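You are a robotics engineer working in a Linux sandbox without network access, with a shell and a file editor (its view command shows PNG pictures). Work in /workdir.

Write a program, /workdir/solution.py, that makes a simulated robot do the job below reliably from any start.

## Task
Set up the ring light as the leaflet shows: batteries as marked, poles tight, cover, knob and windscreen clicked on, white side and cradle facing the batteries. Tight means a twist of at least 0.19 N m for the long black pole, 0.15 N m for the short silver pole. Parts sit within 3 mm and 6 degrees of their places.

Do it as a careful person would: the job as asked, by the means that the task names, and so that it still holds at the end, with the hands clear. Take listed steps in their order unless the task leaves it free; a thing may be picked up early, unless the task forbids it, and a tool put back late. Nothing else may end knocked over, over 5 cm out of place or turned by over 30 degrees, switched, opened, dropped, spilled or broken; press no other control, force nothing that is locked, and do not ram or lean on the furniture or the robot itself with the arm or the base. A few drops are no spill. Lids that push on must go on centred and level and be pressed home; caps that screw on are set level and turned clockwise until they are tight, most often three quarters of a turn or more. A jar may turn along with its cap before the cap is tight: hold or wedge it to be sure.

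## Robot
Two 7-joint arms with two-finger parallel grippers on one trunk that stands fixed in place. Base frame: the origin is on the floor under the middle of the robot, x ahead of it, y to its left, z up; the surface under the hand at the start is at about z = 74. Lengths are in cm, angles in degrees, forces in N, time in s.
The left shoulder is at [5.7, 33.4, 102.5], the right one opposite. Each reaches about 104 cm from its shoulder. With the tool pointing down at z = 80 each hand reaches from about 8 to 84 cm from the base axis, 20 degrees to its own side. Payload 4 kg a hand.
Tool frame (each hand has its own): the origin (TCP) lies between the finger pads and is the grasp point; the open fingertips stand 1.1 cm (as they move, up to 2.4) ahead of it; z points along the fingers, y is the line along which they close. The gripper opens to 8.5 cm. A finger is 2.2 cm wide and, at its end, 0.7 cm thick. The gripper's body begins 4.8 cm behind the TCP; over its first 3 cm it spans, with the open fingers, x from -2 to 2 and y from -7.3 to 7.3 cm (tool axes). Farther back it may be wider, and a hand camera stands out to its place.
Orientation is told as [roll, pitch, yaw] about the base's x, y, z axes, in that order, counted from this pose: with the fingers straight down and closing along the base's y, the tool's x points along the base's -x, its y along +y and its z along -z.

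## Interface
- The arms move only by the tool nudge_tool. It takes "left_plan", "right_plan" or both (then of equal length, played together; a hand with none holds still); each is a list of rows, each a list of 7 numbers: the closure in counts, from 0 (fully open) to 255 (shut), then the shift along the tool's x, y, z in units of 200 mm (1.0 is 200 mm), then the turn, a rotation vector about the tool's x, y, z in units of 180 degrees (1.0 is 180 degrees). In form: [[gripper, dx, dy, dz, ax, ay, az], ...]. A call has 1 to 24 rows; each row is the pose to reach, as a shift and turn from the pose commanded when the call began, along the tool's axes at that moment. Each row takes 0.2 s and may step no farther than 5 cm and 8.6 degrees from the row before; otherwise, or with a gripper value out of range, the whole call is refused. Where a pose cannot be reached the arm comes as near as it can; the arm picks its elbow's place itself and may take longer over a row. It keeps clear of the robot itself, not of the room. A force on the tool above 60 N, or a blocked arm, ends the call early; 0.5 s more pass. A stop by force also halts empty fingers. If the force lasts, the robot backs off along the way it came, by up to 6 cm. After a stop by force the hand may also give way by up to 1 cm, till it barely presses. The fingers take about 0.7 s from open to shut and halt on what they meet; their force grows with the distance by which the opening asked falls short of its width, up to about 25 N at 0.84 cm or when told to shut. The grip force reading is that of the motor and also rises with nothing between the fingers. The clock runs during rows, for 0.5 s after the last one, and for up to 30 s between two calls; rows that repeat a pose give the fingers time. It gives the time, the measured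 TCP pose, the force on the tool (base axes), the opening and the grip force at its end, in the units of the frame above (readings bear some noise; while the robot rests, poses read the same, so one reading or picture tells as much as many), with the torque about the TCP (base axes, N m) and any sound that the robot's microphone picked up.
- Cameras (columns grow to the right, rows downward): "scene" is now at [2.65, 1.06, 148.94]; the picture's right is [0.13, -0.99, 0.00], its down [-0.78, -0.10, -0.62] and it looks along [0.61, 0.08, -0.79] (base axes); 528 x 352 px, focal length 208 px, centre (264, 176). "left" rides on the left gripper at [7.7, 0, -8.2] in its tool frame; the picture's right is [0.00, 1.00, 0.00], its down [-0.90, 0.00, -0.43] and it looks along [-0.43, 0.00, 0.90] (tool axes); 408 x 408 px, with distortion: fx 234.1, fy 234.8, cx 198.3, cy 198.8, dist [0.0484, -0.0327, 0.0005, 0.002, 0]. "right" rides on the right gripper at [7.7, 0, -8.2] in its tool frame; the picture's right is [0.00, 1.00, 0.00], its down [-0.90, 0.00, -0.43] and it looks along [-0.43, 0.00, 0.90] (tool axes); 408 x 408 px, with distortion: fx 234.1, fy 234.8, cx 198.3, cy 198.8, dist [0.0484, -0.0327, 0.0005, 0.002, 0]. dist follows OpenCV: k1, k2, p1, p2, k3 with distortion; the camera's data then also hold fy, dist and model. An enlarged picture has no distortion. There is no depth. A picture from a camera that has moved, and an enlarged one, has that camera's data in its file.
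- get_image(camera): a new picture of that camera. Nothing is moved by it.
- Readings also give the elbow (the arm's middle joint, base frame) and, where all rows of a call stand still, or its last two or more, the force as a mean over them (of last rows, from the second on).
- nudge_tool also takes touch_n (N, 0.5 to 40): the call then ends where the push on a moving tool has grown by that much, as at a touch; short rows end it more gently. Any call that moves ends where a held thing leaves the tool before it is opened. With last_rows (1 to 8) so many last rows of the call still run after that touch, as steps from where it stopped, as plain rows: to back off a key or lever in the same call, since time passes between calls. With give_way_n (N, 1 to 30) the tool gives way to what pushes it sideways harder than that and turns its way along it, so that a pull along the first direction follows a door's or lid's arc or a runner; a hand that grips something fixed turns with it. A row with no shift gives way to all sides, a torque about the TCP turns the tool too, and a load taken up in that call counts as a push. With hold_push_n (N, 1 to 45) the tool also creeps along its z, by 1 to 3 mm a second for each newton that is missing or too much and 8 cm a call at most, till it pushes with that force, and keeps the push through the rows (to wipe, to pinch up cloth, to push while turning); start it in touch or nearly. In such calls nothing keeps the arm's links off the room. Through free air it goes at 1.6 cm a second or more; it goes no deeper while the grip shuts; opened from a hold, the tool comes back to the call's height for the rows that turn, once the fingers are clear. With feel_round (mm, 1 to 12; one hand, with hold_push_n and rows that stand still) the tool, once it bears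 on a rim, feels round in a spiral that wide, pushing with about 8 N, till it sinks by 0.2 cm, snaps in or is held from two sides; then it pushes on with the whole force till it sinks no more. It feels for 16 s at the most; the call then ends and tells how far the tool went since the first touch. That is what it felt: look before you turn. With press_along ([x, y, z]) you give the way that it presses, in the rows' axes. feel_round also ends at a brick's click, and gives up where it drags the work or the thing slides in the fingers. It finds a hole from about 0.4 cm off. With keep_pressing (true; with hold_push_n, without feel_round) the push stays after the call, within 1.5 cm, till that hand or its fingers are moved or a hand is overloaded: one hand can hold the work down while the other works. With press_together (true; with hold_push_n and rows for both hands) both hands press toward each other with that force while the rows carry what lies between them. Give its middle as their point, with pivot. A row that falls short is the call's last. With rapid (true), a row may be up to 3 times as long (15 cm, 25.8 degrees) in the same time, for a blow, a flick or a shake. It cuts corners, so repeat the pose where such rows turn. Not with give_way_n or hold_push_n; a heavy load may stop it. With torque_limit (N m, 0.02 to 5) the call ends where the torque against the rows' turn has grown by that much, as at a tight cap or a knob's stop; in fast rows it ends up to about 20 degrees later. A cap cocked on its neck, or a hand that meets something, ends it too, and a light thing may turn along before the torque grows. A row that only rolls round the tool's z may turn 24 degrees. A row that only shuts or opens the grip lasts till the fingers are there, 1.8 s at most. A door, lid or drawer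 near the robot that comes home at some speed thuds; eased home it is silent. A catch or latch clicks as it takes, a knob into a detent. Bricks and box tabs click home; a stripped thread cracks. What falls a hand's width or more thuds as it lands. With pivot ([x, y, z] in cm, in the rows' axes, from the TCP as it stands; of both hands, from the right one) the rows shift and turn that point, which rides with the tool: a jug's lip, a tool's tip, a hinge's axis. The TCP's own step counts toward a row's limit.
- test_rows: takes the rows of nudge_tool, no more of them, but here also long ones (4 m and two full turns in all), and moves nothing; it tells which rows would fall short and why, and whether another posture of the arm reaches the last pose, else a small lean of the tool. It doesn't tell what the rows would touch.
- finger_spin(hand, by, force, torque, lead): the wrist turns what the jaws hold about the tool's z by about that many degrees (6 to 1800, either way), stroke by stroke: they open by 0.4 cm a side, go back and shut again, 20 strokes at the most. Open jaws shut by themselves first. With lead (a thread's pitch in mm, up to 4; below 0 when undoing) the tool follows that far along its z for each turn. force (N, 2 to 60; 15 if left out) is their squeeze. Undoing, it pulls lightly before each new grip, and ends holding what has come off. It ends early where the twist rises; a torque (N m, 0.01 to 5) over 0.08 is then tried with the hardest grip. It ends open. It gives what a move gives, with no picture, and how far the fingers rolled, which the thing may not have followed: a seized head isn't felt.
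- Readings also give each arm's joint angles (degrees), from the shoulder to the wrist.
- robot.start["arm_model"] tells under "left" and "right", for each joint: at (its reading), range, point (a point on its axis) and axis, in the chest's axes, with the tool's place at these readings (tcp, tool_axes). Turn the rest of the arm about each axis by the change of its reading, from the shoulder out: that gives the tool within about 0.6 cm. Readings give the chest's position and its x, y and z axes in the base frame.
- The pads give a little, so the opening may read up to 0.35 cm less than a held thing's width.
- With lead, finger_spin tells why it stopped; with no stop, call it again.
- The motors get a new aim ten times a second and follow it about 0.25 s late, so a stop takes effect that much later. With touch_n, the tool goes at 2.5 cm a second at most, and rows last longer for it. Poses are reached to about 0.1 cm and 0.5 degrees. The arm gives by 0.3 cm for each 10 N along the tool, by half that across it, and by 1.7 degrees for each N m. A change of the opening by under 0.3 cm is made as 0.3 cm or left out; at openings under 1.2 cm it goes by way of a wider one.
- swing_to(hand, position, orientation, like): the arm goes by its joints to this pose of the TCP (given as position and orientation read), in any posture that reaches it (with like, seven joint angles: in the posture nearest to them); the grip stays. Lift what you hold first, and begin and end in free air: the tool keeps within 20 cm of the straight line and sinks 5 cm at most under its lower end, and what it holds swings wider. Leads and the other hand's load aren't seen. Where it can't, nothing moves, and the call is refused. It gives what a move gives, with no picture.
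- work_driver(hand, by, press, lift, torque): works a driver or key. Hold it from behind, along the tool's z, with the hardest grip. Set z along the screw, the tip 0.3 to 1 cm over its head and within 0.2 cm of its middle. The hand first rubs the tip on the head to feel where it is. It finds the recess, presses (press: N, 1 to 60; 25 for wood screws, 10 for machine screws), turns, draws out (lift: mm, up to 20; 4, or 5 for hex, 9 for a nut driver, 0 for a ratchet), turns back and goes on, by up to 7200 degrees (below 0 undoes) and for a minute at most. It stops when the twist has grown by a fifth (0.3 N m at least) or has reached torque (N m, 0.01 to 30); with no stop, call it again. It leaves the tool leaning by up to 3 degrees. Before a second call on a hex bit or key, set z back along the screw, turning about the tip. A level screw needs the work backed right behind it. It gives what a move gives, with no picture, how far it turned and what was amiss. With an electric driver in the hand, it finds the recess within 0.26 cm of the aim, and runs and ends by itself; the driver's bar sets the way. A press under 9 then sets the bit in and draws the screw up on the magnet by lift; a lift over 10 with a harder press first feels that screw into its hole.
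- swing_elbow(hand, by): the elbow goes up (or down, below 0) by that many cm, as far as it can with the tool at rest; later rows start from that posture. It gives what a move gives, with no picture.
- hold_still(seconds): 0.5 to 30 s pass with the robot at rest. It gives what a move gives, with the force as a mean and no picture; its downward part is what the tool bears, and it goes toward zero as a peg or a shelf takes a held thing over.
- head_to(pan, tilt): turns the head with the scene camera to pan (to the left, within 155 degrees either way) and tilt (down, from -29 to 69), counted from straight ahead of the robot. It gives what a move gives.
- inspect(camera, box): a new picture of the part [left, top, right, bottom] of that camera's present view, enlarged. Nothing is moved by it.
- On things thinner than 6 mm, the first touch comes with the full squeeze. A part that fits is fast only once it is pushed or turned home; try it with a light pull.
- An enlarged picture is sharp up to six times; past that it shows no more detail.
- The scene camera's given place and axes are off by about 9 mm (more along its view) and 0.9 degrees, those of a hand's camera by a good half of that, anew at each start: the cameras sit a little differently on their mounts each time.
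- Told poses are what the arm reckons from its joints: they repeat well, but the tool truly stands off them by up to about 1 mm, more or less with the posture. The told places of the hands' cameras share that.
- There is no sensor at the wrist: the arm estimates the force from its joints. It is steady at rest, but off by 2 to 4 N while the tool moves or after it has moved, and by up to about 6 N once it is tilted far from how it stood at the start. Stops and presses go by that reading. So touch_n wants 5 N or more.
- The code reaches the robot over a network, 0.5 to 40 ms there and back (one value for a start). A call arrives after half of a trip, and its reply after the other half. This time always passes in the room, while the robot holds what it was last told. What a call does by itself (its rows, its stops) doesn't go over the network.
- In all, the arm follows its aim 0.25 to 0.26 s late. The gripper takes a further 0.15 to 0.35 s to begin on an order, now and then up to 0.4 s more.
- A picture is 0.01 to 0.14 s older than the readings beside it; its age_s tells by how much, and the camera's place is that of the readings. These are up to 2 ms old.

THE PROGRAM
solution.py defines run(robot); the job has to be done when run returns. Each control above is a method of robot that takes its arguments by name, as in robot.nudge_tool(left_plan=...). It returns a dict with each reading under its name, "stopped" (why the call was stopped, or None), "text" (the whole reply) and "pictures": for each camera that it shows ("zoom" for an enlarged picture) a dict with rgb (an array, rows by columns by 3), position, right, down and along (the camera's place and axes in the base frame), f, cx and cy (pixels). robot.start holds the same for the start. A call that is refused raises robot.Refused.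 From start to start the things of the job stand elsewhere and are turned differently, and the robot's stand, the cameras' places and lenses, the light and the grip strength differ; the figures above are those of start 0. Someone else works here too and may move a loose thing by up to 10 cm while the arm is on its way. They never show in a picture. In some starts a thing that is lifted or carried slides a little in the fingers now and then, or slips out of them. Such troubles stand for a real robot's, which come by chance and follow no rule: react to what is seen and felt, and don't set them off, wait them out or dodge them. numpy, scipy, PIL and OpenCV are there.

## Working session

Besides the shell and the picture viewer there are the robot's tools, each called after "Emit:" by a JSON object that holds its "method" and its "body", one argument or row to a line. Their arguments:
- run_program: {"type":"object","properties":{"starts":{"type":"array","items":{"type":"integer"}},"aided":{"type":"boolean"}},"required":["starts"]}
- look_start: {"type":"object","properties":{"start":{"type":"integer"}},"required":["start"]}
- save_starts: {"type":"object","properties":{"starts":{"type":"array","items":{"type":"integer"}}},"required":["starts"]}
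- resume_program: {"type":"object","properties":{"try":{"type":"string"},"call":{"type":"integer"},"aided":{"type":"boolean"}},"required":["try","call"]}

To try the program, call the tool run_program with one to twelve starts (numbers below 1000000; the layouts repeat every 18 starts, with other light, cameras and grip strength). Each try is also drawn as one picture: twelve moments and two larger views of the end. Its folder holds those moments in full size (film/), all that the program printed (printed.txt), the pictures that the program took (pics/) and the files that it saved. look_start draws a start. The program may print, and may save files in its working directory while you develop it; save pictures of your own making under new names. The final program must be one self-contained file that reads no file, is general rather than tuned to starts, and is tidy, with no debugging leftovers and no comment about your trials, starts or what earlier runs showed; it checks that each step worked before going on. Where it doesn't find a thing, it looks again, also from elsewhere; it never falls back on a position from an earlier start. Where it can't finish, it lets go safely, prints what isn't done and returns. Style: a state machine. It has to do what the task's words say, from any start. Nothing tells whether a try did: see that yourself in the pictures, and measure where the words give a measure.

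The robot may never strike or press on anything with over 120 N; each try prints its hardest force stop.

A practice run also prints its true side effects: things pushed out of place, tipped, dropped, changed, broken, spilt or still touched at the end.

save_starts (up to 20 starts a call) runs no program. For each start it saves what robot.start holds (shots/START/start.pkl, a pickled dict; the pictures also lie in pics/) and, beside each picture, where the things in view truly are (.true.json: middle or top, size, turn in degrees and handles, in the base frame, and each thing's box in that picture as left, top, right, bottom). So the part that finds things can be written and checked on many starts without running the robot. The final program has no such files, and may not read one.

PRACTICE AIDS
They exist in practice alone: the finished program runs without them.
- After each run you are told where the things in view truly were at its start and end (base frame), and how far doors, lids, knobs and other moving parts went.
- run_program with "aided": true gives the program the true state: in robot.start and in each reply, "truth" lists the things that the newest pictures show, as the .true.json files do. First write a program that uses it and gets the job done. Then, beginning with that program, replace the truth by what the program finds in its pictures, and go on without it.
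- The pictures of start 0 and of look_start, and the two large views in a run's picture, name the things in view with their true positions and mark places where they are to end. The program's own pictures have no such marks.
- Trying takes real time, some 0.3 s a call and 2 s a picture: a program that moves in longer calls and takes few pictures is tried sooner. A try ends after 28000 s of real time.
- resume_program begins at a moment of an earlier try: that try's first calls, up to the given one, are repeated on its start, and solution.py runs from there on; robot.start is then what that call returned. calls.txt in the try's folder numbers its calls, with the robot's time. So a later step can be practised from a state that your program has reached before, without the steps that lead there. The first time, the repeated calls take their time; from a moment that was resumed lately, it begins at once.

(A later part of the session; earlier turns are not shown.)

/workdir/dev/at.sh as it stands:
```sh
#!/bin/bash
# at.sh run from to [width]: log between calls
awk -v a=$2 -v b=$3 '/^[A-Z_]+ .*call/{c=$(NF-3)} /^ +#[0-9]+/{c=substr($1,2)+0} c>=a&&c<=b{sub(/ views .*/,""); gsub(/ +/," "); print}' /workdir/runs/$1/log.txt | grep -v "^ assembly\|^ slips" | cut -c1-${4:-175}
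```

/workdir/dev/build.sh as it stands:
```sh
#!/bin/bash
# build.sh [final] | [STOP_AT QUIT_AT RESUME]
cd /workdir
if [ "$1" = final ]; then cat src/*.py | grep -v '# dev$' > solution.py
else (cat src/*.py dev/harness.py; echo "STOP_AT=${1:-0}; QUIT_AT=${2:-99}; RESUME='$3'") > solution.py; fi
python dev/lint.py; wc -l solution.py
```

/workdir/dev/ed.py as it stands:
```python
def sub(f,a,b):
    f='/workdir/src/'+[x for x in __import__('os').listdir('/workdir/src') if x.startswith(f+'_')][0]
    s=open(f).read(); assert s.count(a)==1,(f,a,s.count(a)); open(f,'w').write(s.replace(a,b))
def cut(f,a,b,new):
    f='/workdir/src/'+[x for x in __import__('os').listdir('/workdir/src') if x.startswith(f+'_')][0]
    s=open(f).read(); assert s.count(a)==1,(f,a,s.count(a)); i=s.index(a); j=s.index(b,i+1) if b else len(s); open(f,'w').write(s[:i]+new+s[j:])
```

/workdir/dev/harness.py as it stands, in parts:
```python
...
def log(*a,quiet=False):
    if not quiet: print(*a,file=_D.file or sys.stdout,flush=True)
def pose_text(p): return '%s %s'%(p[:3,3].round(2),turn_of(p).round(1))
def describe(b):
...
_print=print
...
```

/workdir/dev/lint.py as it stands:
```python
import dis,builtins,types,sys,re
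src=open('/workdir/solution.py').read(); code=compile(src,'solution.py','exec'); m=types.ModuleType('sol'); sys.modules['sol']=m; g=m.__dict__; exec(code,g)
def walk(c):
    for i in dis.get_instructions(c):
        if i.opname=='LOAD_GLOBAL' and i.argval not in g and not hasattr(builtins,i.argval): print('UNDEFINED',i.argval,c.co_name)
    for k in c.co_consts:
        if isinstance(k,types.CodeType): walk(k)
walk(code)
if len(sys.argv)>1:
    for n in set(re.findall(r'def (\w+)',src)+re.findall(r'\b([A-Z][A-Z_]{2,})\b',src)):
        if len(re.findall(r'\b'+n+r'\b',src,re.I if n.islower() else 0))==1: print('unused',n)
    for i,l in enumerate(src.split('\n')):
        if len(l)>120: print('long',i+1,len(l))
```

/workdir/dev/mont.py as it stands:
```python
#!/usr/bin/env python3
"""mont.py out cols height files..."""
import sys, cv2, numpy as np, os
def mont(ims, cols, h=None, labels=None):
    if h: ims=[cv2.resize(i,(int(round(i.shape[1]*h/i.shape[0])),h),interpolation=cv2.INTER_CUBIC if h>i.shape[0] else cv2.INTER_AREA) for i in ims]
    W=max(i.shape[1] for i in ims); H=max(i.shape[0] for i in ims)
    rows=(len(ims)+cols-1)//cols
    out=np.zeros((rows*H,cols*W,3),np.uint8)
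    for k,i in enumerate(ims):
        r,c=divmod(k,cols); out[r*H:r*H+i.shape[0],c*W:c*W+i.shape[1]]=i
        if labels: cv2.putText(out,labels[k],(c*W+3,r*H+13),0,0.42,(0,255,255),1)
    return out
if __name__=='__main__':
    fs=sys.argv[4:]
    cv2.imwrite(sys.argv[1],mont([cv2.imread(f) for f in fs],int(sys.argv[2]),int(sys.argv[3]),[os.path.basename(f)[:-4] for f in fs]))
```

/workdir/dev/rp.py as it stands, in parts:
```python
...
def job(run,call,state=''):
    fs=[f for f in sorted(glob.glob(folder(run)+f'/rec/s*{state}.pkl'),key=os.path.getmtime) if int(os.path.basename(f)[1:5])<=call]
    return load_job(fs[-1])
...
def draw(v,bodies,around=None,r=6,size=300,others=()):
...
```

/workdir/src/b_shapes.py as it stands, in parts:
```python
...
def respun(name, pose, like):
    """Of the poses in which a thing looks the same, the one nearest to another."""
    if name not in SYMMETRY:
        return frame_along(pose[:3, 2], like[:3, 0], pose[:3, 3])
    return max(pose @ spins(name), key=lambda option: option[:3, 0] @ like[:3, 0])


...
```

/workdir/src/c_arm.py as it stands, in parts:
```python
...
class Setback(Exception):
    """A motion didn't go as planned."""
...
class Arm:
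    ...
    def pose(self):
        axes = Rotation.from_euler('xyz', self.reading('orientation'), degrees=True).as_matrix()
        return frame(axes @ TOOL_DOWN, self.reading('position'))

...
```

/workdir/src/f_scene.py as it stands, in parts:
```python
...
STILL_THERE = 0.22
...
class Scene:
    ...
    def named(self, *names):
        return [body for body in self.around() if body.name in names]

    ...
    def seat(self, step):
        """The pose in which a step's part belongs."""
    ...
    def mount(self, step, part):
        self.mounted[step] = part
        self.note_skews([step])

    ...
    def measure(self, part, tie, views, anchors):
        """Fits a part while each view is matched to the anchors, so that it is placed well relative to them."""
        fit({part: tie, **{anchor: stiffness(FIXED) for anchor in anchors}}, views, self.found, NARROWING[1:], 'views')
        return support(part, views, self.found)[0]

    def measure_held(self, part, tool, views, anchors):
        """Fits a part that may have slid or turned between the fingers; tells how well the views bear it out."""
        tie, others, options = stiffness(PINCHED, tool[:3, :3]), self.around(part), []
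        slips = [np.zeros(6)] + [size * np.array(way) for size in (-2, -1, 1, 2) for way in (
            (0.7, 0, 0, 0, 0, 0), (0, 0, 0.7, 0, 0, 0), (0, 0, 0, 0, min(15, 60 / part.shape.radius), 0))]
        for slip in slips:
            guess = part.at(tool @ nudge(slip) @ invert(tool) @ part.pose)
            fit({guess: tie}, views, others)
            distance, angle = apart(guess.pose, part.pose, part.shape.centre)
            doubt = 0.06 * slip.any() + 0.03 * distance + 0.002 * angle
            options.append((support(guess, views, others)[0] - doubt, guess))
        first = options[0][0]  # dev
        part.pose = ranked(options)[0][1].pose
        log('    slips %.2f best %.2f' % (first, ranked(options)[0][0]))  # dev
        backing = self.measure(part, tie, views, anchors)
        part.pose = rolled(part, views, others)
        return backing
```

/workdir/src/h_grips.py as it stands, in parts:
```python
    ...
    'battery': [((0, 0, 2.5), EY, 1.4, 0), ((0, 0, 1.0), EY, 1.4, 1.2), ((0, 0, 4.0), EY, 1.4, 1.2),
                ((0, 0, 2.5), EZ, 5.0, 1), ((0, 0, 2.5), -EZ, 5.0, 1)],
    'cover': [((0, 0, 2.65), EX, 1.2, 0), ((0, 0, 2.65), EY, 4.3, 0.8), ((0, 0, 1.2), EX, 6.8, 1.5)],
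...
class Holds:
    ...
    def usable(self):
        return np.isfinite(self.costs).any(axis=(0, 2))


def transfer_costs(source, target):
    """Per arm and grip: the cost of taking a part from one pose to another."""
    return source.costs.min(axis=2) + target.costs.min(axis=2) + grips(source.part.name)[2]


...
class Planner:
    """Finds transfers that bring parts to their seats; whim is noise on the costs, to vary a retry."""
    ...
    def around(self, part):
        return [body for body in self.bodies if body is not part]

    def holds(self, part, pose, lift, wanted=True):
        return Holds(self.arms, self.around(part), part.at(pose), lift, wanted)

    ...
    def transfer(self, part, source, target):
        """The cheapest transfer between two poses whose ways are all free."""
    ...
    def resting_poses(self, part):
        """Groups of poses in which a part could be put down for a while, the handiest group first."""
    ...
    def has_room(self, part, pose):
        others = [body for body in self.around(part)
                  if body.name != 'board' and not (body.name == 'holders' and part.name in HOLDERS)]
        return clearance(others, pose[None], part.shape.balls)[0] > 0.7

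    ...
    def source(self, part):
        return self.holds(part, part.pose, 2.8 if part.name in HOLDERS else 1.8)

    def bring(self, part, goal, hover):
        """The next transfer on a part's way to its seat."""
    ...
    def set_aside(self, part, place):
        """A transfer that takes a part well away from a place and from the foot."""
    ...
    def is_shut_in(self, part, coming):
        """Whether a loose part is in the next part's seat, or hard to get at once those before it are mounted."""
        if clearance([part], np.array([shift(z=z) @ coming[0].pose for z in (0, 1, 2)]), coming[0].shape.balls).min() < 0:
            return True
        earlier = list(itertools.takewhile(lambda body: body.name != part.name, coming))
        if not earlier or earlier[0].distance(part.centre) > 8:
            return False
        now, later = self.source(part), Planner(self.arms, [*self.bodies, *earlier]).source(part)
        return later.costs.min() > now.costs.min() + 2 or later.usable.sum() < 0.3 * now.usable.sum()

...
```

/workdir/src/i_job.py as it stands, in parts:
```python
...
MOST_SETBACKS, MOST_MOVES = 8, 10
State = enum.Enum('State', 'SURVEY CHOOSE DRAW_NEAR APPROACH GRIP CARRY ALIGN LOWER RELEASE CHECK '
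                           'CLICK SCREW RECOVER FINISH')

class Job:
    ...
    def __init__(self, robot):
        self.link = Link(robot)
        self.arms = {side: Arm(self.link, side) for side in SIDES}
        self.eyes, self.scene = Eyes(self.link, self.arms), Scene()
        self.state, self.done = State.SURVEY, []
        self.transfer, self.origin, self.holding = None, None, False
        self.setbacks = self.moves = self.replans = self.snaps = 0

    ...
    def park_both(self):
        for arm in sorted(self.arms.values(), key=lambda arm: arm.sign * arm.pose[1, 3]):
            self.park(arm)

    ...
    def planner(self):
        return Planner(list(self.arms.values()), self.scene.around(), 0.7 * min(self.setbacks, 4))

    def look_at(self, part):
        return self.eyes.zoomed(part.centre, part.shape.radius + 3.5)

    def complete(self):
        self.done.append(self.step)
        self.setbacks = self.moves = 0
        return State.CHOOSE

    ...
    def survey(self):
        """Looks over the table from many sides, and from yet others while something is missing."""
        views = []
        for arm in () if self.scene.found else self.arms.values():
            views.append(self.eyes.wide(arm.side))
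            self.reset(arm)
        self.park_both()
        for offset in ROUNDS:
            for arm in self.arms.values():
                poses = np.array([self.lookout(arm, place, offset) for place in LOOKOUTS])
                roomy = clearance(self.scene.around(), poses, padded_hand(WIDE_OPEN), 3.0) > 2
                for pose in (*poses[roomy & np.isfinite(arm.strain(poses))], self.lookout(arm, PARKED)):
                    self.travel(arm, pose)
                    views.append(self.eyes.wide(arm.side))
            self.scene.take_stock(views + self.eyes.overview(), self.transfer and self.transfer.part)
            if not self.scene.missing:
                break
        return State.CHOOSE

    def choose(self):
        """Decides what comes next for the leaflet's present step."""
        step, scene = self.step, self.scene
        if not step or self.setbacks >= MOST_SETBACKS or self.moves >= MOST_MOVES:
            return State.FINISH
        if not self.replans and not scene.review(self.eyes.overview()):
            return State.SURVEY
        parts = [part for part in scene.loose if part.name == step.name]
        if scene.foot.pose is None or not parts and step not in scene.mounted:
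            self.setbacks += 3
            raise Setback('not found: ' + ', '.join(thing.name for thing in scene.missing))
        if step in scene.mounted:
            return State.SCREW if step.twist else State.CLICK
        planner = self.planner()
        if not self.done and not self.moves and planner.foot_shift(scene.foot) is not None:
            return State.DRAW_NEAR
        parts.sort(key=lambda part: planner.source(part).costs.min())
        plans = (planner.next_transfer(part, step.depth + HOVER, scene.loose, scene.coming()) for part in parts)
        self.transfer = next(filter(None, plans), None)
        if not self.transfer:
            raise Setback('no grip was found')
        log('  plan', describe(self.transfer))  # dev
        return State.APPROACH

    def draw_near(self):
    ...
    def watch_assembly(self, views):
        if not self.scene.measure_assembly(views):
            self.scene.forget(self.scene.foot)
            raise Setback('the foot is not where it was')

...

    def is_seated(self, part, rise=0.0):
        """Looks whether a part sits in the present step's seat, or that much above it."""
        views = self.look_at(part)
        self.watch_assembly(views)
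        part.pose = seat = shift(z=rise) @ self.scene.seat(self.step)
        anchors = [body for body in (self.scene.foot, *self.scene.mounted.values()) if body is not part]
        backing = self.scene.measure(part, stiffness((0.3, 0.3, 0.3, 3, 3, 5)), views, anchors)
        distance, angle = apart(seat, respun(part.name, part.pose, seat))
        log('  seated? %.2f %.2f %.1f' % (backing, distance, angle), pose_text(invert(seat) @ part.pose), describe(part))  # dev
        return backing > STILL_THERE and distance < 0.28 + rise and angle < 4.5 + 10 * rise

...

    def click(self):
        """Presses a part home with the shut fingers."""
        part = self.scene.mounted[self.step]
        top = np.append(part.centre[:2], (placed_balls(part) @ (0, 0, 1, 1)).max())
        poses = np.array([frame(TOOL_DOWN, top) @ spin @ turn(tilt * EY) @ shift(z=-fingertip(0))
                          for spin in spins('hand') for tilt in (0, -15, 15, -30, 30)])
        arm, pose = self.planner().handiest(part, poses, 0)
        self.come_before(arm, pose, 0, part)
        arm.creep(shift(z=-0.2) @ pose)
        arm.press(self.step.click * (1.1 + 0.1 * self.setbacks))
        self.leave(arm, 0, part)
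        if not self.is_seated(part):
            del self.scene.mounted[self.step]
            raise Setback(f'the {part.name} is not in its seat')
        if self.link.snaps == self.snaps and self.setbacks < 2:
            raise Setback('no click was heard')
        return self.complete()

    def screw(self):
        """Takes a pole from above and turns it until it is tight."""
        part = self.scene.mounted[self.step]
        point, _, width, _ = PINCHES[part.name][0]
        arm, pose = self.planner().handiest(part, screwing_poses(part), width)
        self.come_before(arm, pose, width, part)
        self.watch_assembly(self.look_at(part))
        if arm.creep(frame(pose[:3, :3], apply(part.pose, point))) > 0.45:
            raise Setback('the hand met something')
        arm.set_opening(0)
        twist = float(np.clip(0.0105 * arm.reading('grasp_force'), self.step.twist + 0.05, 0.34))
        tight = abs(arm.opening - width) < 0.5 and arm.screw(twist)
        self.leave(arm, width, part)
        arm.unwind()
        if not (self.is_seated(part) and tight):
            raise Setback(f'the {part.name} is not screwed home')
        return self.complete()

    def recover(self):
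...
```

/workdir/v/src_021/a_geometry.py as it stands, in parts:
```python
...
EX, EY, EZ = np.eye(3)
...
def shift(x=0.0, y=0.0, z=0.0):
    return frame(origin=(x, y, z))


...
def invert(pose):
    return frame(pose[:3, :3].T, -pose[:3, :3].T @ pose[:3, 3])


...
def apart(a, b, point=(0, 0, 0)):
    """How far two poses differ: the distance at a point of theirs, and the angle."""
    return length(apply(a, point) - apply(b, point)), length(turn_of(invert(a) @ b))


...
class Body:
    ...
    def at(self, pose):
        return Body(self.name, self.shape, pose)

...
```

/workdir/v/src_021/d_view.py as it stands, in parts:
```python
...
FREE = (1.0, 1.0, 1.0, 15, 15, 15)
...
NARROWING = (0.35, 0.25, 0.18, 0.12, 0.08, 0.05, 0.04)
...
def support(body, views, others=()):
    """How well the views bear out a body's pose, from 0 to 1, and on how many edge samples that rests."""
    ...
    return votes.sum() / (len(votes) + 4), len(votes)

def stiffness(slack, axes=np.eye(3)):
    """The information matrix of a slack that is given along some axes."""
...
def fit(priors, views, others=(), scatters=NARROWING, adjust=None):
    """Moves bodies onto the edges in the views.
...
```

```bash
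cd /workdir && cat > /tmp/e.py <<'E'
exec(open('/workdir/dev/ed.py').read())
sub('h','''                ((0, 0, 2.5), EZ, 5.0, 1), ((0, 0, 2.5), -EZ, 5.0, 1)],''','''                *[((x, 0, 2.5), side * EZ, 5.0, 1 + 2 * x) for x in (0, 0.77) for side in (-1, 1)]],''')
sub('h','later.usable.sum() < 0.3 * now.usable.sum()','later.usable.sum() < min(now.usable.sum() / 2, 10)')
sub('f','''        return support(part, views, self.found)[0]

    def measure_held''','''        return support(part, views, self.found)

    def measure_held''')
sub('f','backing = self.measure(part, tie, views, anchors)','backing, _ = self.measure(part, tie, views, anchors)')
cut('i','    def is_seated(','    def click(','''    def is_seated(self, step, part, rise=0.0, slack=1.0, unseen=False):
        """Looks, also from afar, whether a part sits in its seat or that much above it."""
        anchors = [body for body in (self.scene.foot, *self.scene.mounted.values()) if body is not part]
        for _ in range(2):
            views = self.look_at(part)
            self.watch_assembly(views)
            part.pose = seat = shift(z=rise) @ self.scene.seat(step)
            backing, samples = self.scene.measure(part, stiffness((0.3, 0.3, 0.3, 3, 3, 5)), views, anchors)
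            distance, angle = apart(seat, respun(part.name, part.pose, seat))
            log('  seated? %.2f n%d %.2f %.1f' % (backing, samples, distance, angle), pose_text(invert(seat) @ part.pose), describe(part))  # dev
            if backing > STILL_THERE and distance < 0.28 * slack and angle < 4.5 * slack:
                return True
            self.park_both()
        return unseen and samples < 20

    def check(self):
        """Looks whether the part has stayed in its seat."""
        step, part, clicked = self.step, self.transfer.part, self.link.snaps > self.snaps
        if not self.is_seated(step, part, 0 if clicked else step.proud, 2 if step.proud else 1):
            raise Setback(f'the {part.name} is not in its seat')
        self.scene.mount(step, part)
        if step.twist:
            return State.SCREW
        return State.CLICK if step.click and not clicked else self.complete()

''')
sub('i','''        if not self.is_seated(part):
            del self.scene.mounted[self.step]
            raise Setback(f'the {part.name} is not in its seat')
        if self.link.snaps == self.snaps and self.setbacks < 2:''','''        clicked = self.link.snaps > self.snaps
        if not self.is_seated(self.step, part, slack=1 + clicked):
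            self.give_up_seat(self.step)
        if not clicked and self.setbacks < 2:''')
sub('i','''        if not (self.is_seated(part) and tight):
            raise Setback(f'the {part.name} is not screwed home')
        return self.complete()
''','''        if tight and self.is_seated(self.step, part):
            return self.complete()
        if not self.is_seated(self.step, part, self.step.proud / 2, 2):
            self.give_up_seat(self.step)
        raise Setback(f'the {part.name} is not screwed home')

    def give_up_seat(self, step):
        """Takes a part that was mounted for a loose one again."""
        self.doubted = self.scene.mounted.pop(step)
        self.done = [other for other in self.done if other is not step]
        raise Setback(f'the {step.name} is not in its seat')

    def verify(self):
        """With the hands clear, looks whether the parts that could be lifted off are all still in their seats."""
        self.park_both()
        self.verified += 1
        for step, part in list(self.scene.mounted.items()):
            if step.parent != 'foot' and not step.twist and not self.is_seated(step, part, 0, 1.2 + bool(step.click), True):
                self.give_up_seat(step)
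        return State.FINISH
''')
sub('i',"'CLICK SCREW RECOVER FINISH'","'CLICK SCREW VERIFY RECOVER FINISH'")
sub('i','''        self.transfer, self.origin, self.holding = None, None, False
        self.setbacks = self.moves = self.replans = self.snaps = 0''','''        self.transfer = self.origin = self.doubted = None
        self.holding = False
        self.setbacks = self.moves = self.replans = self.snaps = self.verified = 0''')
sub('i','self.transfer and self.transfer.part)','self.doubted)')
sub('i','''        if not step or self.setbacks >= MOST_SETBACKS or self.moves >= MOST_MOVES:
            return State.FINISH''','''        if not step and self.verified < 3:
            return State.VERIFY
        if not step or self.setbacks >= MOST_SETBACKS or self.moves >= MOST_MOVES:
            return State.FINISH''')
sub('i','''        log('  plan', describe(self.transfer))  # dev
''','''        log('  plan', describe(self.transfer))  # dev
        self.doubted = self.transfer.part
''')
E
python /tmp/e.py && dev/build.sh 0 4
```

```text
2339 solution.py
```

Emit:
{"method": "run_program", "body": {
  "starts": [0,1,4,6,8,17],
  "aided": true
}}

```text
start 0: the program ran to its end; ended at 880 s after 584 calls; force stops 0; side effects: none; picture: runs/023_start0/film.png
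truly, at the start (base frame, cm): ring light foot middle [58.5, 7.0, 77.8], turned -90.0 degrees; crossbar middle [60.6, 31.3, 76.3], turned -90.0 degrees; small light ring middle [64.3, -22.5, 84.4], turned -74.0 degrees; phone cradle middle [54.2, -30.1, 79.6], turned -74.0 degrees; microphone middle [61.3, -24.8, 79.3], turned 111.0 degrees; battery middle [53.5, 15.3, 74.7], turned -180.0 degrees; battery middle [52.0, 50.1, 74.7], turned -11.0 degrees; battery middle [66.8, 21.9, 74.7], turned 95.0 degrees; battery cover middle [44.2, 25.5, 76.7], turned 168.0 degrees; dimmer knob middle [66.1, 40.4, 75.4], turned -6.0 degrees; long black pole middle [47.5, -24.2, 79.3], turned 108.0 degrees; short silver pole middle [71.7, -14.6, 75.3], turned -72.0 degrees; foam windscreen middle [48.5, -15.3, 77.0], turned 147.0 degrees; battery parts board middle [54.1, 31.3, 74.9], turned -90.0 degrees; ring parts board middle [57.2, -21.4, 75.5], turned -74.0 degrees
truly, at the end (base frame, cm): ring light foot middle [58.5, 7.0, 77.8], turned -90.0 degrees; crossbar middle [64.1, 7.0, 79.8], turned -90.0 degrees; small light ring middle [64.0, 7.0, 101.5], turned -90.0 degrees; phone cradle middle [63.8, 17.5, 83.5], turned -90.0 degrees; microphone middle [64.0, -3.5, 83.2], turned 88.0 degrees; battery middle [52.6, 9.5, 76.3], turned -90.0 degrees; battery middle [55.6, 9.5, 76.3], turned -91.0 degrees; battery middle [58.6, 9.5, 76.3], turned -90.0 degrees; battery cover middle [55.6, 9.5, 77.2], turned 89.0 degrees; dimmer knob middle [54.0, 2.5, 76.8], turned 29.0 degrees; long black pole middle [64.0, 6.9, 84.4], turned 123.0 degrees; short silver pole middle [64.0, 6.9, 90.7], turned -17.0 degrees; foam windscreen middle [64.0, -3.5, 87.1], turned 154.0 degrees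; ring parts board middle [57.2, -21.4, 75.5], turned -74.0 degrees; battery parts board middle [54.1, 31.3, 74.9], turned -90.0 degrees
The ring light is set up.

start 1: the program ran to its end; ended at 742 s after 482 calls; force stops 0; side effects: none; picture: runs/023_start1/film.png
truly, at the start (base frame, cm): ring light foot middle [58.5, 2.0, 77.8], turned -90.0 degrees; crossbar middle [64.1, 28.6, 76.3], turned -87.0 degrees; small light ring middle [62.5, -23.9, 84.4], turned -89.0 degrees; phone cradle middle [50.8, -28.7, 79.6], turned -89.0 degrees; microphone middle [68.2, -30.2, 78.2], turned -109.0 degrees; battery middle [69.5, 39.4, 74.7], turned -94.0 degrees; battery middle [52.5, 40.4, 75.8], turned 174.0 degrees; battery middle [45.5, 40.7, 75.5], turned 168.0 degrees; battery cover middle [55.5, 18.8, 76.7], turned 32.0 degrees; dimmer knob middle [58.0, 29.3, 76.0], turned -7.0 degrees; long black pole middle [59.5, -40.9, 75.2], turned -3.0 degrees; short silver pole middle [57.5, -14.7, 78.6], turned 34.0 degrees; foam windscreen middle [55.7, -23.3, 77.0], turned 51.0 degrees; battery parts board middle [57.6, 28.3, 74.9], turned -87.0 degrees; ring parts board middle [56.0, -21.1, 75.5], turned -89.0 degrees
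truly, at the end (base frame, cm): ring light foot middle [58.5, 1.9, 77.8], turned -90.0 degrees; crossbar middle [64.0, 1.9, 79.8], turned -90.0 degrees; small light ring middle [64.0, 2.0, 101.5], turned -89.0 degrees; phone cradle middle [63.7, 12.5, 83.5], turned -90.0 degrees; microphone middle [64.1, -8.6, 83.2], turned -91.0 degrees; battery middle [52.5, 4.4, 76.3], turned -89.0 degrees; battery middle [58.5, 4.4, 76.3], turned -89.0 degrees; battery middle [55.5, 4.4, 76.3], turned -90.0 degrees; battery cover middle [55.5, 4.4, 77.2], turned 90.0 degrees; dimmer knob middle [54.1, -2.6, 76.8], turned -49.0 degrees; long black pole middle [64.0, 2.0, 84.4], turned 91.0 degrees; short silver pole middle [64.0, 2.0, 90.7], turned -141.0 degrees; foam windscreen middle [64.1, -8.6, 87.1], turned -121.0 degrees; ring parts board middle [56.0, -21.1, 75.5], turned -89.0 degrees; battery parts board middle [57.6, 28.2, 74.9], turned -87.0 degrees
The ring light is set up.

start 4: the program ran to its end; ended at 1013 s after 707 calls; force stops 0; side effects: none; picture: runs/023_start4/film.png
truly, at the start (base frame, cm): ring light foot middle [58.5, -3.0, 77.8], turned -90.0 degrees; crossbar middle [62.5, 21.5, 76.3], turned -90.0 degrees; small light ring middle [61.7, -28.9, 84.4], turned -92.0 degrees; phone cradle middle [49.8, -33.1, 79.6], turned -92.0 degrees; microphone middle [59.0, -43.7, 75.1], turned 172.0 degrees; battery middle [49.1, 37.6, 74.7], turned -160.0 degrees; battery middle [49.5, 27.8, 76.2], turned 0.0 degrees; battery middle [44.8, 19.9, 75.5], turned -10.0 degrees; battery cover middle [48.9, 11.0, 76.7], turned 163.0 degrees; dimmer knob middle [58.1, 26.8, 76.0], turned -58.0 degrees; long black pole middle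 [56.4, -34.7, 79.3], turned -169.0 degrees; short silver pole middle [69.2, -31.0, 75.2], turned -89.0 degrees; foam windscreen middle [55.8, -19.1, 77.0], turned 107.0 degrees; battery parts board middle [56.0, 21.5, 74.9], turned -90.0 degrees; ring parts board middle [55.3, -25.8, 75.5], turned -92.0 degrees
truly, at the end (base frame, cm): ring light foot middle [58.6, -3.0, 77.8], turned -90.0 degrees; crossbar middle [64.1, -3.1, 79.8], turned -90.0 degrees; small light ring middle [64.1, -3.0, 101.5], turned -92.0 degrees; phone cradle middle [63.8, 7.5, 83.5], turned -90.0 degrees; microphone middle [64.1, -13.6, 83.2], turned -3.0 degrees; battery middle [55.6, -0.5, 76.3], turned -90.0 degrees; battery middle [52.6, -0.5, 76.5], turned -91.0 degrees; battery middle [58.6, -0.5, 76.3], turned -90.0 degrees; battery cover middle [55.6, -0.5, 77.2], turned 89.0 degrees; dimmer knob middle [54.1, -7.5, 76.8], turned -108.0 degrees; long black pole middle [64.1, -3.0, 84.4], turned -127.0 degrees; short silver pole middle [64.1, -3.0, 90.7], turned -130.0 degrees; foam windscreen middle [64.1, -13.6, 87.1], turned 91.0 degrees; battery parts board middle [56.0, 21.5, 74.9], turned -90.0 degrees; ring parts board middle [55.3, -25.8, 75.5], turned -92.0 degrees
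carry, battery: stopped in row 8 (left hand): the held thing left the tool; the commanded pose is now the measured one
grip, crossbar: stopped in row 4 (left hand): the held thing left the tool; the commanded pose is now the measured one
grip, black pole: the hand has no room at the black pole
carry, windscreen: stopped in row 1 (right hand): the held thing left the tool; the commanded pose is now the measured one
The ring light is set up.

start 6: the program ran to its end; ended at 1323 s after 888 calls; force stops 0; side effects: none; picture: runs/023_start6/film.png
truly, at the start (base frame, cm): ring light foot middle [67.2, 12.4, 77.8], turned -74.0 degrees; crossbar middle [74.0, 36.7, 76.3], turned -92.0 degrees; small light ring middle [70.9, -15.2, 84.4], turned -89.0 degrees; phone cradle middle [59.2, -19.9, 79.6], turned -89.0 degrees; microphone middle [55.0, -20.2, 79.3], turned 20.0 degrees; battery middle [56.3, 50.8, 74.7], turned -103.0 degrees; battery middle [67.9, 35.8, 75.8], turned 104.0 degrees; battery middle [60.4, 56.1, 74.7], turned -145.0 degrees; battery cover middle [59.1, 29.7, 76.7], turned 26.0 degrees; dimmer knob middle [56.0, 39.7, 75.4], turned 69.0 degrees; long black pole middle [67.0, -15.3, 79.3], turned -1.0 degrees; short silver pole middle [78.9, -20.4, 75.3], turned 106.0 degrees; foam windscreen middle [65.4, -8.5, 77.0], turned -82.0 degrees; ring parts board middle [64.4, -12.3, 75.5], turned -89.0 degrees; battery parts board middle [67.5, 36.9, 74.9], turned -92.0 degrees
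truly, at the end (base frame, cm): ring light foot middle [67.3, 12.4, 77.8], turned -74.0 degrees; crossbar middle [72.6, 13.9, 79.8], turned 105.0 degrees; small light ring middle [61.6, -11.6, 77.2], turned 10.0 degrees; phone cradle middle [69.5, 24.0, 83.5], turned -74.0 degrees; battery middle [60.9, 13.2, 76.3], turned -74.0 degrees; battery middle [66.6, 14.8, 76.3], turned -75.0 degrees; battery middle [63.7, 14.0, 76.3], turned -74.0 degrees; battery cover middle [63.7, 14.0, 77.2], turned 106.0 degrees; dimmer knob middle [64.2, 6.8, 76.8], turned -156.0 degrees; long black pole middle [72.6, 13.9, 84.4], turned -118.0 degrees; short silver pole middle [72.6, 13.9, 90.7], turned 87.0 degrees; foam windscreen middle [75.4, 3.8, 87.1], turned 56.0 degrees; ring parts board middle [64.4, -12.3, 75.5], turned -89.0 degrees; empty fabric panel middle [95.0, -45.8, 74.4], its own corners [[84.5, -37.0, 74.0], [81.6, -48.0, 74.1], [105.5, -54.0, 74.0], [108.4, -43.1, 74.0]], 100% lying open; C-marked shoe rack shelf middle [113.4, -15.0, 79.7], turned -82.0 degrees; A-marked shoe rack shelf middle [96.5, 20.5, 75.9], turned 5.0 degrees
carry, battery: stopped in row 11 (left hand): the held thing left the tool; the commanded pose is now the measured one
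grip, knob: stopped in row 4 (left hand): the held thing left the tool; the commanded pose is now the measured one
carry, silver pole: stopped in row 1 (right hand): the held thing left the tool; the commanded pose is now the measured one
carry, windscreen: stopped in row 3 (left hand): the held thing left the tool; the commanded pose is now the measured one
carry, ring: stopped in row 8 (left hand): the held thing left the tool; the commanded pose is now the measured one
grip, ring: the fingers missed the ring
approach, ring: the ring is not where it was
approach, ring: the ring is not where it was
halted 11

start 8: the program ran to its end; ended at 896 s after 587 calls; force stops 0; side effects: none; picture: runs/023_start8/film.png
truly, at the start (base frame, cm): ring light foot middle [65.6, 5.4, 77.8], turned 89.0 degrees; crossbar middle [76.1, 29.5, 76.3], turned -92.0 degrees; small light ring middle [73.1, -23.6, 84.4], turned -93.0 degrees; phone cradle middle [61.1, -27.5, 79.6], turned -93.0 degrees; microphone middle [81.7, -20.4, 75.0], turned 84.0 degrees; battery middle [64.3, 44.8, 74.7], turned 154.0 degrees; battery middle [63.4, 32.9, 75.8], turned 72.0 degrees; battery middle [71.1, 38.4, 75.8], turned -61.0 degrees; battery cover middle [65.0, 21.3, 76.7], turned 130.0 degrees; dimmer knob middle [58.4, 43.2, 74.9], turned 66.0 degrees; long black pole middle [65.6, -30.3, 79.3], turned -113.0 degrees; short silver pole middle [68.7, -8.3, 78.6], turned 140.0 degrees; foam windscreen middle [68.3, -22.5, 77.0], turned -3.0 degrees; ring parts board middle [66.8, -20.3, 75.5], turned -93.0 degrees; battery parts board middle [69.6, 29.7, 74.9], turned -92.0 degrees
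truly, at the end (base frame, cm): ring light foot middle [65.6, 5.4, 77.8], turned 89.0 degrees; crossbar middle [60.1, 5.5, 79.8], turned -91.0 degrees; small light ring middle [60.1, 5.5, 101.5], turned 89.0 degrees; phone cradle middle [60.2, -5.1, 83.5], turned 88.0 degrees; microphone middle [60.3, 16.0, 83.2], turned -2.0 degrees; battery middle [71.6, 2.8, 76.3], turned 90.0 degrees; battery middle [65.5, 2.9, 76.3], turned 89.0 degrees; battery middle [68.5, 2.8, 76.3], turned 90.0 degrees; battery cover middle [68.5, 2.8, 77.2], turned 89.0 degrees; dimmer knob middle [70.2, 9.8, 76.8], turned 89.0 degrees; long black pole middle [60.1, 5.5, 84.4], turned -66.0 degrees; short silver pole middle [60.1, 5.5, 90.7], turned 153.0 degrees; foam windscreen middle [60.3, 16.0, 87.1], turned 5.0 degrees
The ring light is set up.

start 17: the program ran to its end; ended at 880 s after 624 calls; force stops 0; side effects: none; picture: runs/023_start17/film.png
truly, at the start (base frame, cm): ring light foot middle [68.5, 7.0, 77.8], turned -90.0 degrees; crossbar middle [72.9, 33.3, 76.3], turned -80.0 degrees; small light ring middle [73.1, -23.0, 84.4], turned -96.0 degrees; phone cradle middle [60.9, -26.2, 79.6], turned -96.0 degrees; microphone middle [68.9, -16.7, 79.3], turned 72.0 degrees; battery middle [60.4, 49.0, 74.7], turned -34.0 degrees; battery middle [78.0, 44.4, 74.7], turned -77.0 degrees; battery middle [66.2, 34.3, 75.8], turned 96.0 degrees; battery cover middle [59.3, 24.6, 76.7], turned -67.0 degrees; dimmer knob middle [54.5, 32.5, 75.2], turned -75.0 degrees; long black pole middle [83.3, -24.5, 75.3], turned -100.0 degrees; short silver pole middle [80.4, -27.9, 75.3], turned -90.0 degrees; foam windscreen middle [66.9, -22.8,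 77.0], turned 86.0 degrees; ring parts board middle [67.0, -19.3, 75.5], turned -96.0 degrees; battery parts board middle [66.5, 32.2, 74.9], turned -80.0 degrees
truly, at the end (base frame, cm): ring light foot middle [64.9, 8.5, 77.8], turned -90.0 degrees; crossbar middle [70.4, 8.6, 79.8], turned -89.0 degrees; small light ring middle [73.1, -23.0, 84.4], turned -96.0 degrees; phone cradle middle [60.9, -26.2, 79.6], turned -96.0 degrees; microphone middle [68.9, -16.7, 79.3], turned 72.0 degrees; battery middle [61.9, 11.0, 76.3], turned -90.0 degrees; battery middle [58.9, 11.0, 76.3], turned -89.0 degrees; battery middle [64.9, 11.0, 76.3], turned -90.0 degrees; battery cover middle [61.8, 11.0, 77.2], turned -90.0 degrees; dimmer knob middle [60.4, 4.0, 76.8], turned 129.0 degrees; long black pole middle [70.4, 8.5, 84.4], turned 132.0 degrees; short silver pole middle [80.4, -27.8, 75.2], turned -91.0 degrees; foam windscreen middle [66.9, -22.7, 77.0], turned 86.0 degrees
approach, battery: the battery is not where it was
carry, battery: stopped in row 6 (left hand): the held thing left the tool; the commanded pose is now the measured one
choose, silver pole: no grip was found
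choose, silver pole: no grip was found
choose, silver pole: no grip was found
choose, silver pole: no grip was found
halted 7
```

```bash
cd /workdir; for r in 023_start4 023_start6 023_start17 022_start2 022_start16; do echo == $r; awk '/  plan/{p=$0} /^ +#.*nudge/{prev2=prev; prev=$0} /^!!.*left the tool/{print substr(p,1,110); print prev2; print prev}' runs/$r/log.txt | sed 's/  */ /g; s/(.* hand): the held.*//' ; done
```

```text
== 023_start4
 plan battery left final=True cost 1.3 w 1.4 tilt 1>1 grip [1.92 0.02 2.5 ] pick [49.31 27.84 78.1 ] put [52.
 #124 nudge l4 t=186 [49.49 27.8 79.81] F [ 0.2 0. -0.2] w 1.41 28.1 
 #126 nudge l17 t=188 [50.6 16.49 86.11] F [-0.3 -0.4 1.2] w 0.0 17.7 stopped in row 8 
 plan crossbar left final=True cost 0.4 w 2.8 tilt 0>0 grip [ 0. -0. 2.59] pick [62.39 21.54 77.68] put 
 #277 nudge l1 t=351 [62.43 21.55 77.62] F [0.8 0. 1.5] w 2.82 27.1 
 #278 nudge l4 t=353 [62.48 21.58 79.42] F [0.8 0.2 0.3] w 0.0 22.6 stopped in row 4 
 plan windscreen right final=True cost 0.9 w 3.4 tilt 15>15 grip [0.13 0.33 3.03] pick [ 55.88 -18.8 78.17]
 #617 nudge r4 t=938 [ 55.9 -18.9 79.77] F [1. 0.6 1.1] w 4.03 0.5 
 #619 nudge r21 t=939 [ 55.91 -18.83 80.45] F [ 1.8 -0.5 0.6] w 3.14 1.3 stopped in row 1 
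== 023_start6
 plan battery left final=True cost 4.8 w 5.0 tilt 1>1 grip [2.35 0.78 2.5 ] pick [55.56 51.03 77.04] put [60.
 #110 nudge l4 t=167 [55.51 51.04 78.86] F [ 1.1 0.1 -2.2] w 5.0 28.6 
 #112 nudge l14 t=169 [59.72 17.49 86.56] F [ 0.9 -0.6 -0.6] w 1.8 2.1 stopped in row 11 
 plan knob left final=True cost 1.4 w 2.4 tilt 4>45 grip [1.03 0.08 2.24] pick [55.9 39.75 77.1 ] put [63.68
 #234 nudge l1 t=308 [55.87 39.68 77.02] F [ 1.3 -2.1 0.7] w 2.36 28.8 
 #235 nudge l4 t=310 [55.89 39.68 78.84] F [ 0.8 -1.1 -2.7] w 0.0 19.4 stopped in row 4 
 plan ring right final=False cost 9.3 w 2.2 tilt 0>0 grip [ 0. 0. 18.03] pick [ 70.99 -15.26 93.11] put
 #417 nudge r6 t=630 [ 70.99 -15.33 96.1 ] F [-0.1 -0.1 6.4] w 1.16 23.1 
 #419 nudge r11 t=630 [ 71.05 -15.37 96.74] F [1.2 2.4 3. ] w 0.0 21.7 stopped in row 1 
 plan windscreen left final=True cost 2.6 w 3.4 tilt 30>30 grip [0.06 1.33 3.01] pick [65.45 -7.19 78.07] put
 #653 nudge l17 t=1008 [ 65.02 0.07 109.05] F [-0.2 0.6 -0.3] w 3.16 1.6 
 #654 nudge l17 t=1009 [ 65.39 -0.21 108.69] F [-0.9 0.1 0.6] w 3.16 1.5 stopped in row 3 
 plan ring left final=True cost 1.6 w 2.2 tilt 30>30 grip [-5.1 -0. 15.97] pick [ 67.26 -11.73 91.03] put
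 #743 nudge l6 t=1119 [ 67.39 -11.56 93.83] F [ 0.7 0.2 -2.2] w 2.08 28.8 
 #745 nudge l15 t=1121 [ 67.43 -11.06 111.66] F [1.3 0.4 0.6] w 0.0 23.8 stopped in row 8 
== 023_start17
 plan battery left final=True cost 4.9 w 5.0 tilt 14>1 grip [2.1 1.31 2.5 ] pick [76.78 44.07 76.69] put [58
 #242 nudge l4 t=337 [76.84 44.06 78.48] F [0.8 0.7 0.5] w 4.99 22.9 
 #244 nudge l11 t=339 [68.9 30.21 83.02] F [0.3 0.4 0.9] w 0.0 15.9 stopped in row 6 
== 022_start2
 plan crossbar left final=True cost 0.5 w 2.8 tilt 0>0 grip [0. 0. 2.59] pick [60.37 32.42 77.75] put [64
 #299 nudge l4 t=411 [60.43 32.49 79.6 ] F [ 0.5 1.4 -1. ] w 2.8 36.4 
 #301 nudge l11 t=413 [60.69 30.56 88.66] F [1.4 0.7 0.5] w 0.0 29.5 stopped in row 4 
== 022_start16
 plan silver pole right final=True cost 2.5 w 2.5 tilt 30>60 grip [1.51 0.01 2.8 ] pick [ 53.81 -13. 76.76
 #367 nudge r4 t=547 [ 54. -12.83 79.02] F [-1.7 1.4 5.8] w 0.0 29.7 
 #369 nudge r16 t=548 [ 53.87 -12.85 83.27] F [-0.7 -1. -0.7] w 0.0 32.2 stopped in row 3 
```

View /workdir/runs/023_start6/film.png

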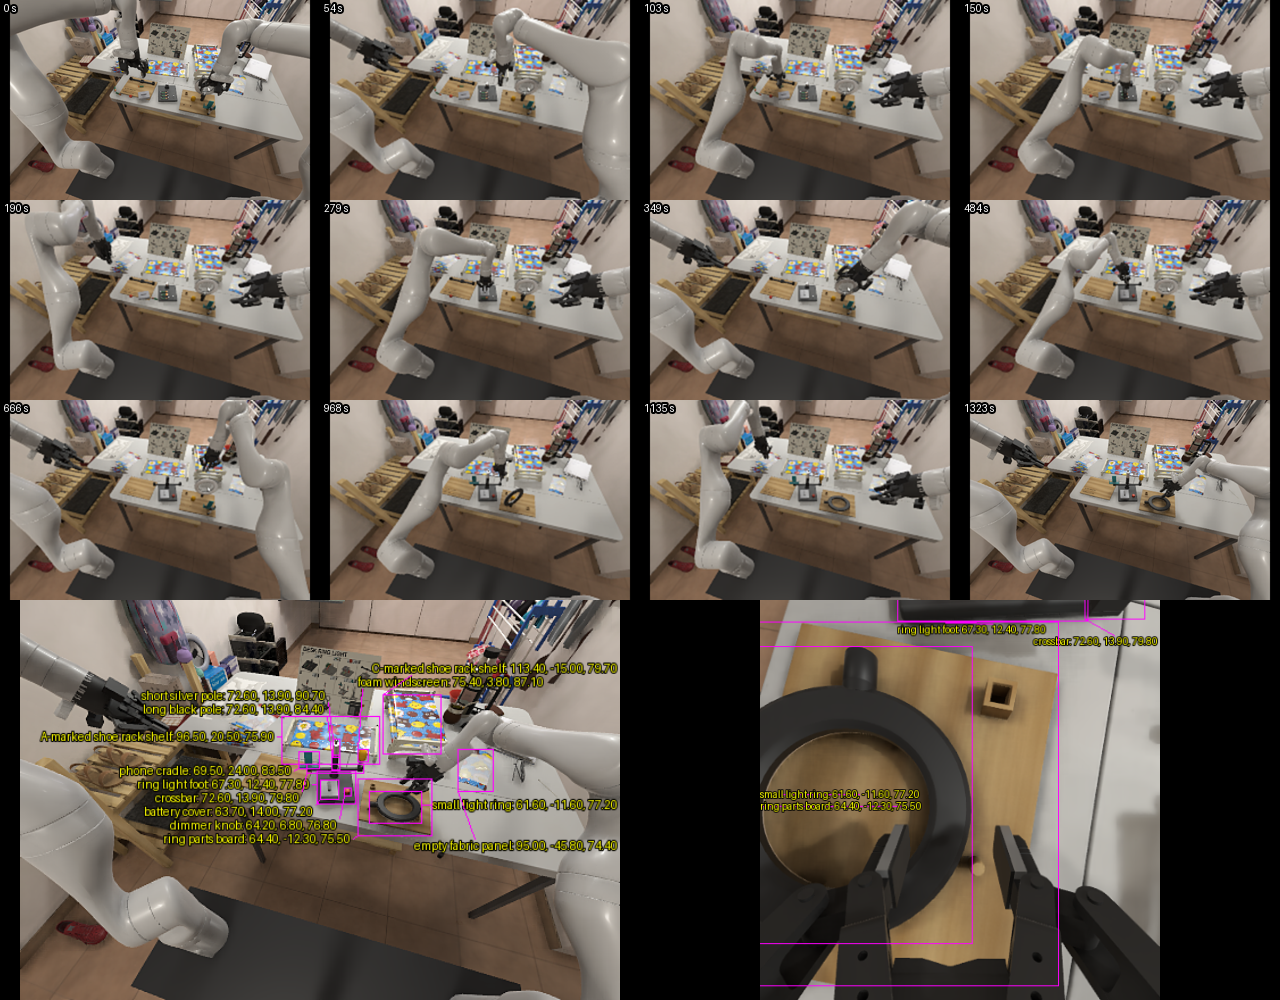

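```bash
cd /workdir && dev/at.sh 023_start6 745 890 210 | grep -v "nudge [lr][0-9][0-9]* t=[0-9]* \[.* 0\.[0-9] *$\|polarity\|swing"
```

```text
 #745 nudge l15 t=1121 [ 67.43 -11.06 111.66] F [1.3 0.4 0.6] w 0.0 23.8 stopped in row 8 (left hand): the held thing left the tool; the commanded pose is now the measured one
!! carry, ring: stopped in row 8 (left hand): the held thing left the tool; the commanded pose is now the measured one
RECOVER ring call 745 t=1121 real 1381
SURVEY ring call 749 t=1130 real 1385
 review ring 0.11 617
 LOST ring
 adopt ring [0.35 0.34 0.34 0.31 0.28] [ 61.39 -11.76 76.2 ] yaw -81.2 tilt 90.0 | err [ 0.09 -0.36 -1. ] yaw 7 tilt 88
CHOOSE ring call 783 t=1163 real 1416
 review ring 0.33 138
 plan ring right final=False cost 10.5 w 2.6 tilt 15>75 grip [ 6.7 1.4 10.97] pick [ 68.27 -12.39 77.59] put [62.4 3.28 86.09]
APPROACH ring call 785 t=1163 real 1422
 adopt ring [0.3 0.28 0.21 0.21 0.2 ] [ 61.39 -11.66 76.2 ] yaw -81.3 tilt 90.0 | err [ 0.09 -0.26 -1. ] yaw 7 tilt 88
 moved 0.08 0.1
 has_grip gap 0.05 [0.16]
GRIP ring call 792 t=1180 real 1429
 #793 nudge r14 t=1184 {'touch_n': 7.0} [ 68.32 -12.38 77.54] F [2.8 2.6 4. ] w 4.84 0.1 
 #794 nudge r1 t=1185 [ 68.33 -12.38 77.68] F [4.7 2.3 3.4] w 3.16 29.1 
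!! grip, ring: the fingers missed the ring
RECOVER ring call 794 t=1185 real 1433
SURVEY ring call 798 t=1200 real 1442
 review ring 0.31 1029
 adopt ring [0.38 0.22 0.33 0.32 0.31] [ 61.57 -11.77 76.25] yaw -79.7 tilt 90.1 | err [-0.03 -0.17 -0.95] yaw 10 tilt 88
CHOOSE ring call 832 t=1236 real 1482
 review ring 0.33 136
 plan ring right final=False cost 10.2 w 2.6 tilt 15>75 grip [-6.7 1.4 10.97] pick [ 55.28 -14.62 77.65] put [53.08 -6.28 86.06]
APPROACH ring call 834 t=1236 real 1488
 adopt ring [0.26 0.25 0.22 0.21 0.21] [ 61.63 -11.79 76.26] yaw -79.9 tilt 90.0 | err [ 0.03 -0.19 -0.94] yaw 10 tilt 88
!! approach, ring: the ring is not where it was
RECOVER ring call 841 t=1255 real 1499
SURVEY ring call 845 t=1271 real 1510
 adopt ring [0.34 0.32 0.32 0.3 0.29] [ 61.64 -11.73 76.44] yaw -79.2 tilt 90.5 | err [ 0.04 -0.13 -0.76] yaw 10 tilt 88
CHOOSE ring call 879 t=1305 real 1543
 review ring 0.33 121
 plan ring right final=True cost 5.6 w 2.6 tilt 31>60 grip [-6.7 -1.25 11.32] pick [ 68.58 -12.48 77.81] put [ 69.79 20.01 103.65]
APPROACH ring call 881 t=1305 real 1549
 adopt ring [0.27 0.28 0.2 0.19 0.18] [ 61.6 -11.7 76.59] yaw -80.8 tilt 91.5 | err [-0. -0.1 -0.61] yaw 10 tilt 88
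!! approach, ring: the ring is not where it was
RECOVER ring call 888 t=1323 real 1557
!! halted 11
END real 1557
```

```bash
cd /workdir && cat > /tmp/a.py <<'E'
exec(open('/workdir/dev/rp.py').read())
R='023_start17'
J=job(R,520,'CHOOSE'); P=J.planner(); S=J.scene
p=S.named('silver pole')[0]; r=S.named('ring')[0]
_print(describe(p),describe(r),S.named('behind')[0].pose[0,3]-20)
F=Planner(P.arms,P.around(r)); H=F.source(p); _print('freed',H.costs.min(),H.usable.sum(), 'seat',F.holds(p,S.seat(J.step),2.2).costs.min())
T=F.bring(p,S.seat(J.step),2.2); _print(T and describe(T))
_print('ring',P.source(r).costs.min(),P.source(r).usable.sum()); T=P.set_aside(r,p.centre); _print(T and describe(T))
for g in P.resting_poses(r): _print([(P.has_room(r,q),round(float(transfer_costs(P.source(r),P.holds(r,q,2.8)).min()),1)) for q in g])
_print(sorted((round(float(o.distance(p.centre)),1),o.name) for o in S.loose))
E
python /tmp/a.py | sed 's/np.True_/T/g; s/np.False_/F/g'
```

```text
[90.36  6.   75.25] yaw -93.7 tilt 90.0 [ 73.2  -23.11  84.38] yaw -96.2 tilt 0.1 94.78167447855206
freed inf 0 seat 0.009717234059546382
None
ring 0.13024473788647842 1551
None
[(T, 0.6), (F, 1.2), (F, 1.1), (T, 1.2), (T, 1.2), (F, 0.5), (F, 0.5), (T, 0.5)]
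[(T, 0.6), (T, 0.6), (T, 0.5), (T, 0.5), (T, 0.6), (T, 0.6), (F, 0.5), (T, 0.5)]
[(T, 0.5), (T, 0.6), (T, 0.5), (T, 0.5), (T, 0.6), (T, 0.6), (T, 0.5), (T, 0.5)]
[(-1.2, 'silver pole'), (27.7, 'ring'), (30.4, 'microphone'), (35.5, 'windscreen'), (40.0, 'cradle')]
```

```bash
cd /workdir && grep "adopt silver" runs/023_start17/log.txt | cut -c1-170; cat > /tmp/a.py <<'E'
exec(open('/workdir/dev/rp.py').read())
R='023_start6'
J=job(R,783,'CHOOSE'); S=J.scene; r=S.named('ring')[0]
V=views(R,749,J,12); known=[b for b in S.found if b is not r]
for dz in (0,.5,1,1.5):
    g=r.at(shift(z=dz)@r.pose); fit({g:stiffness(FREE)},V,known); _print(dz,support(g,V,known),describe(g))
g=r.at(r.pose); fit({g:stiffness(FREE)},V,known,(.8,.7,.6,.5,.4,*NARROWING)); _print('wide',support(g,V,known),describe(g))
g=r.at(shift(z=1)@r.pose); fit({g:stiffness(FREE)},V,known)
W=views(R,785,J); 
for v in W: _print(v.camera.name,support(g,[v],known))
cv2.imwrite('/workdir/v/a.png',mont([draw(v,[g],g.centre,12,380,known) for v in W],3))
E
python /tmp/a.py
```

```text
  adopt silver pole [0.51 0.5  0.48 0.48 0.46] [90.36  6.   75.25] yaw -93.7 tilt 90.0 | err [ 9.96 33.9  -0.05] yaw -90 tilt 90
0 (np.float64(0.4479968039688503), 1041) [ 61.29 -11.52  76.72] yaw -82.8 tilt 90.4 | err [-0.01 -0.12 -0.48] yaw 7 tilt 88
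0.5 (np.float64(0.578224620840714), 1037) [ 61.36 -11.42  77.07] yaw -82.4 tilt 88.8 | err [ 0.06 -0.02 -0.13] yaw 7 tilt 88
1 (np.float64(0.5652327831917819), 1040) [ 61.39 -11.4   77.18] yaw -82.1 tilt 88.1 | err [ 0.09  0.   -0.02] yaw 7 tilt 88
1.5 (np.float64(0.5153288654621855), 1035) [ 61.42 -11.39  77.42] yaw -80.5 tilt 88.0 | err [0.12 0.01 0.22] yaw 7 tilt 88
wide (np.float64(0.5752235137140925), 1042) [ 61.36 -11.39  77.08] yaw -82.4 tilt 88.5 | err [ 0.06  0.01 -0.12] yaw 7 tilt 88
scene (np.float64(0.46558077306021173), 137)
left (np.float64(0.4539182218607421), 136)
right (np.float64(0.29119374499618533), 102)
```

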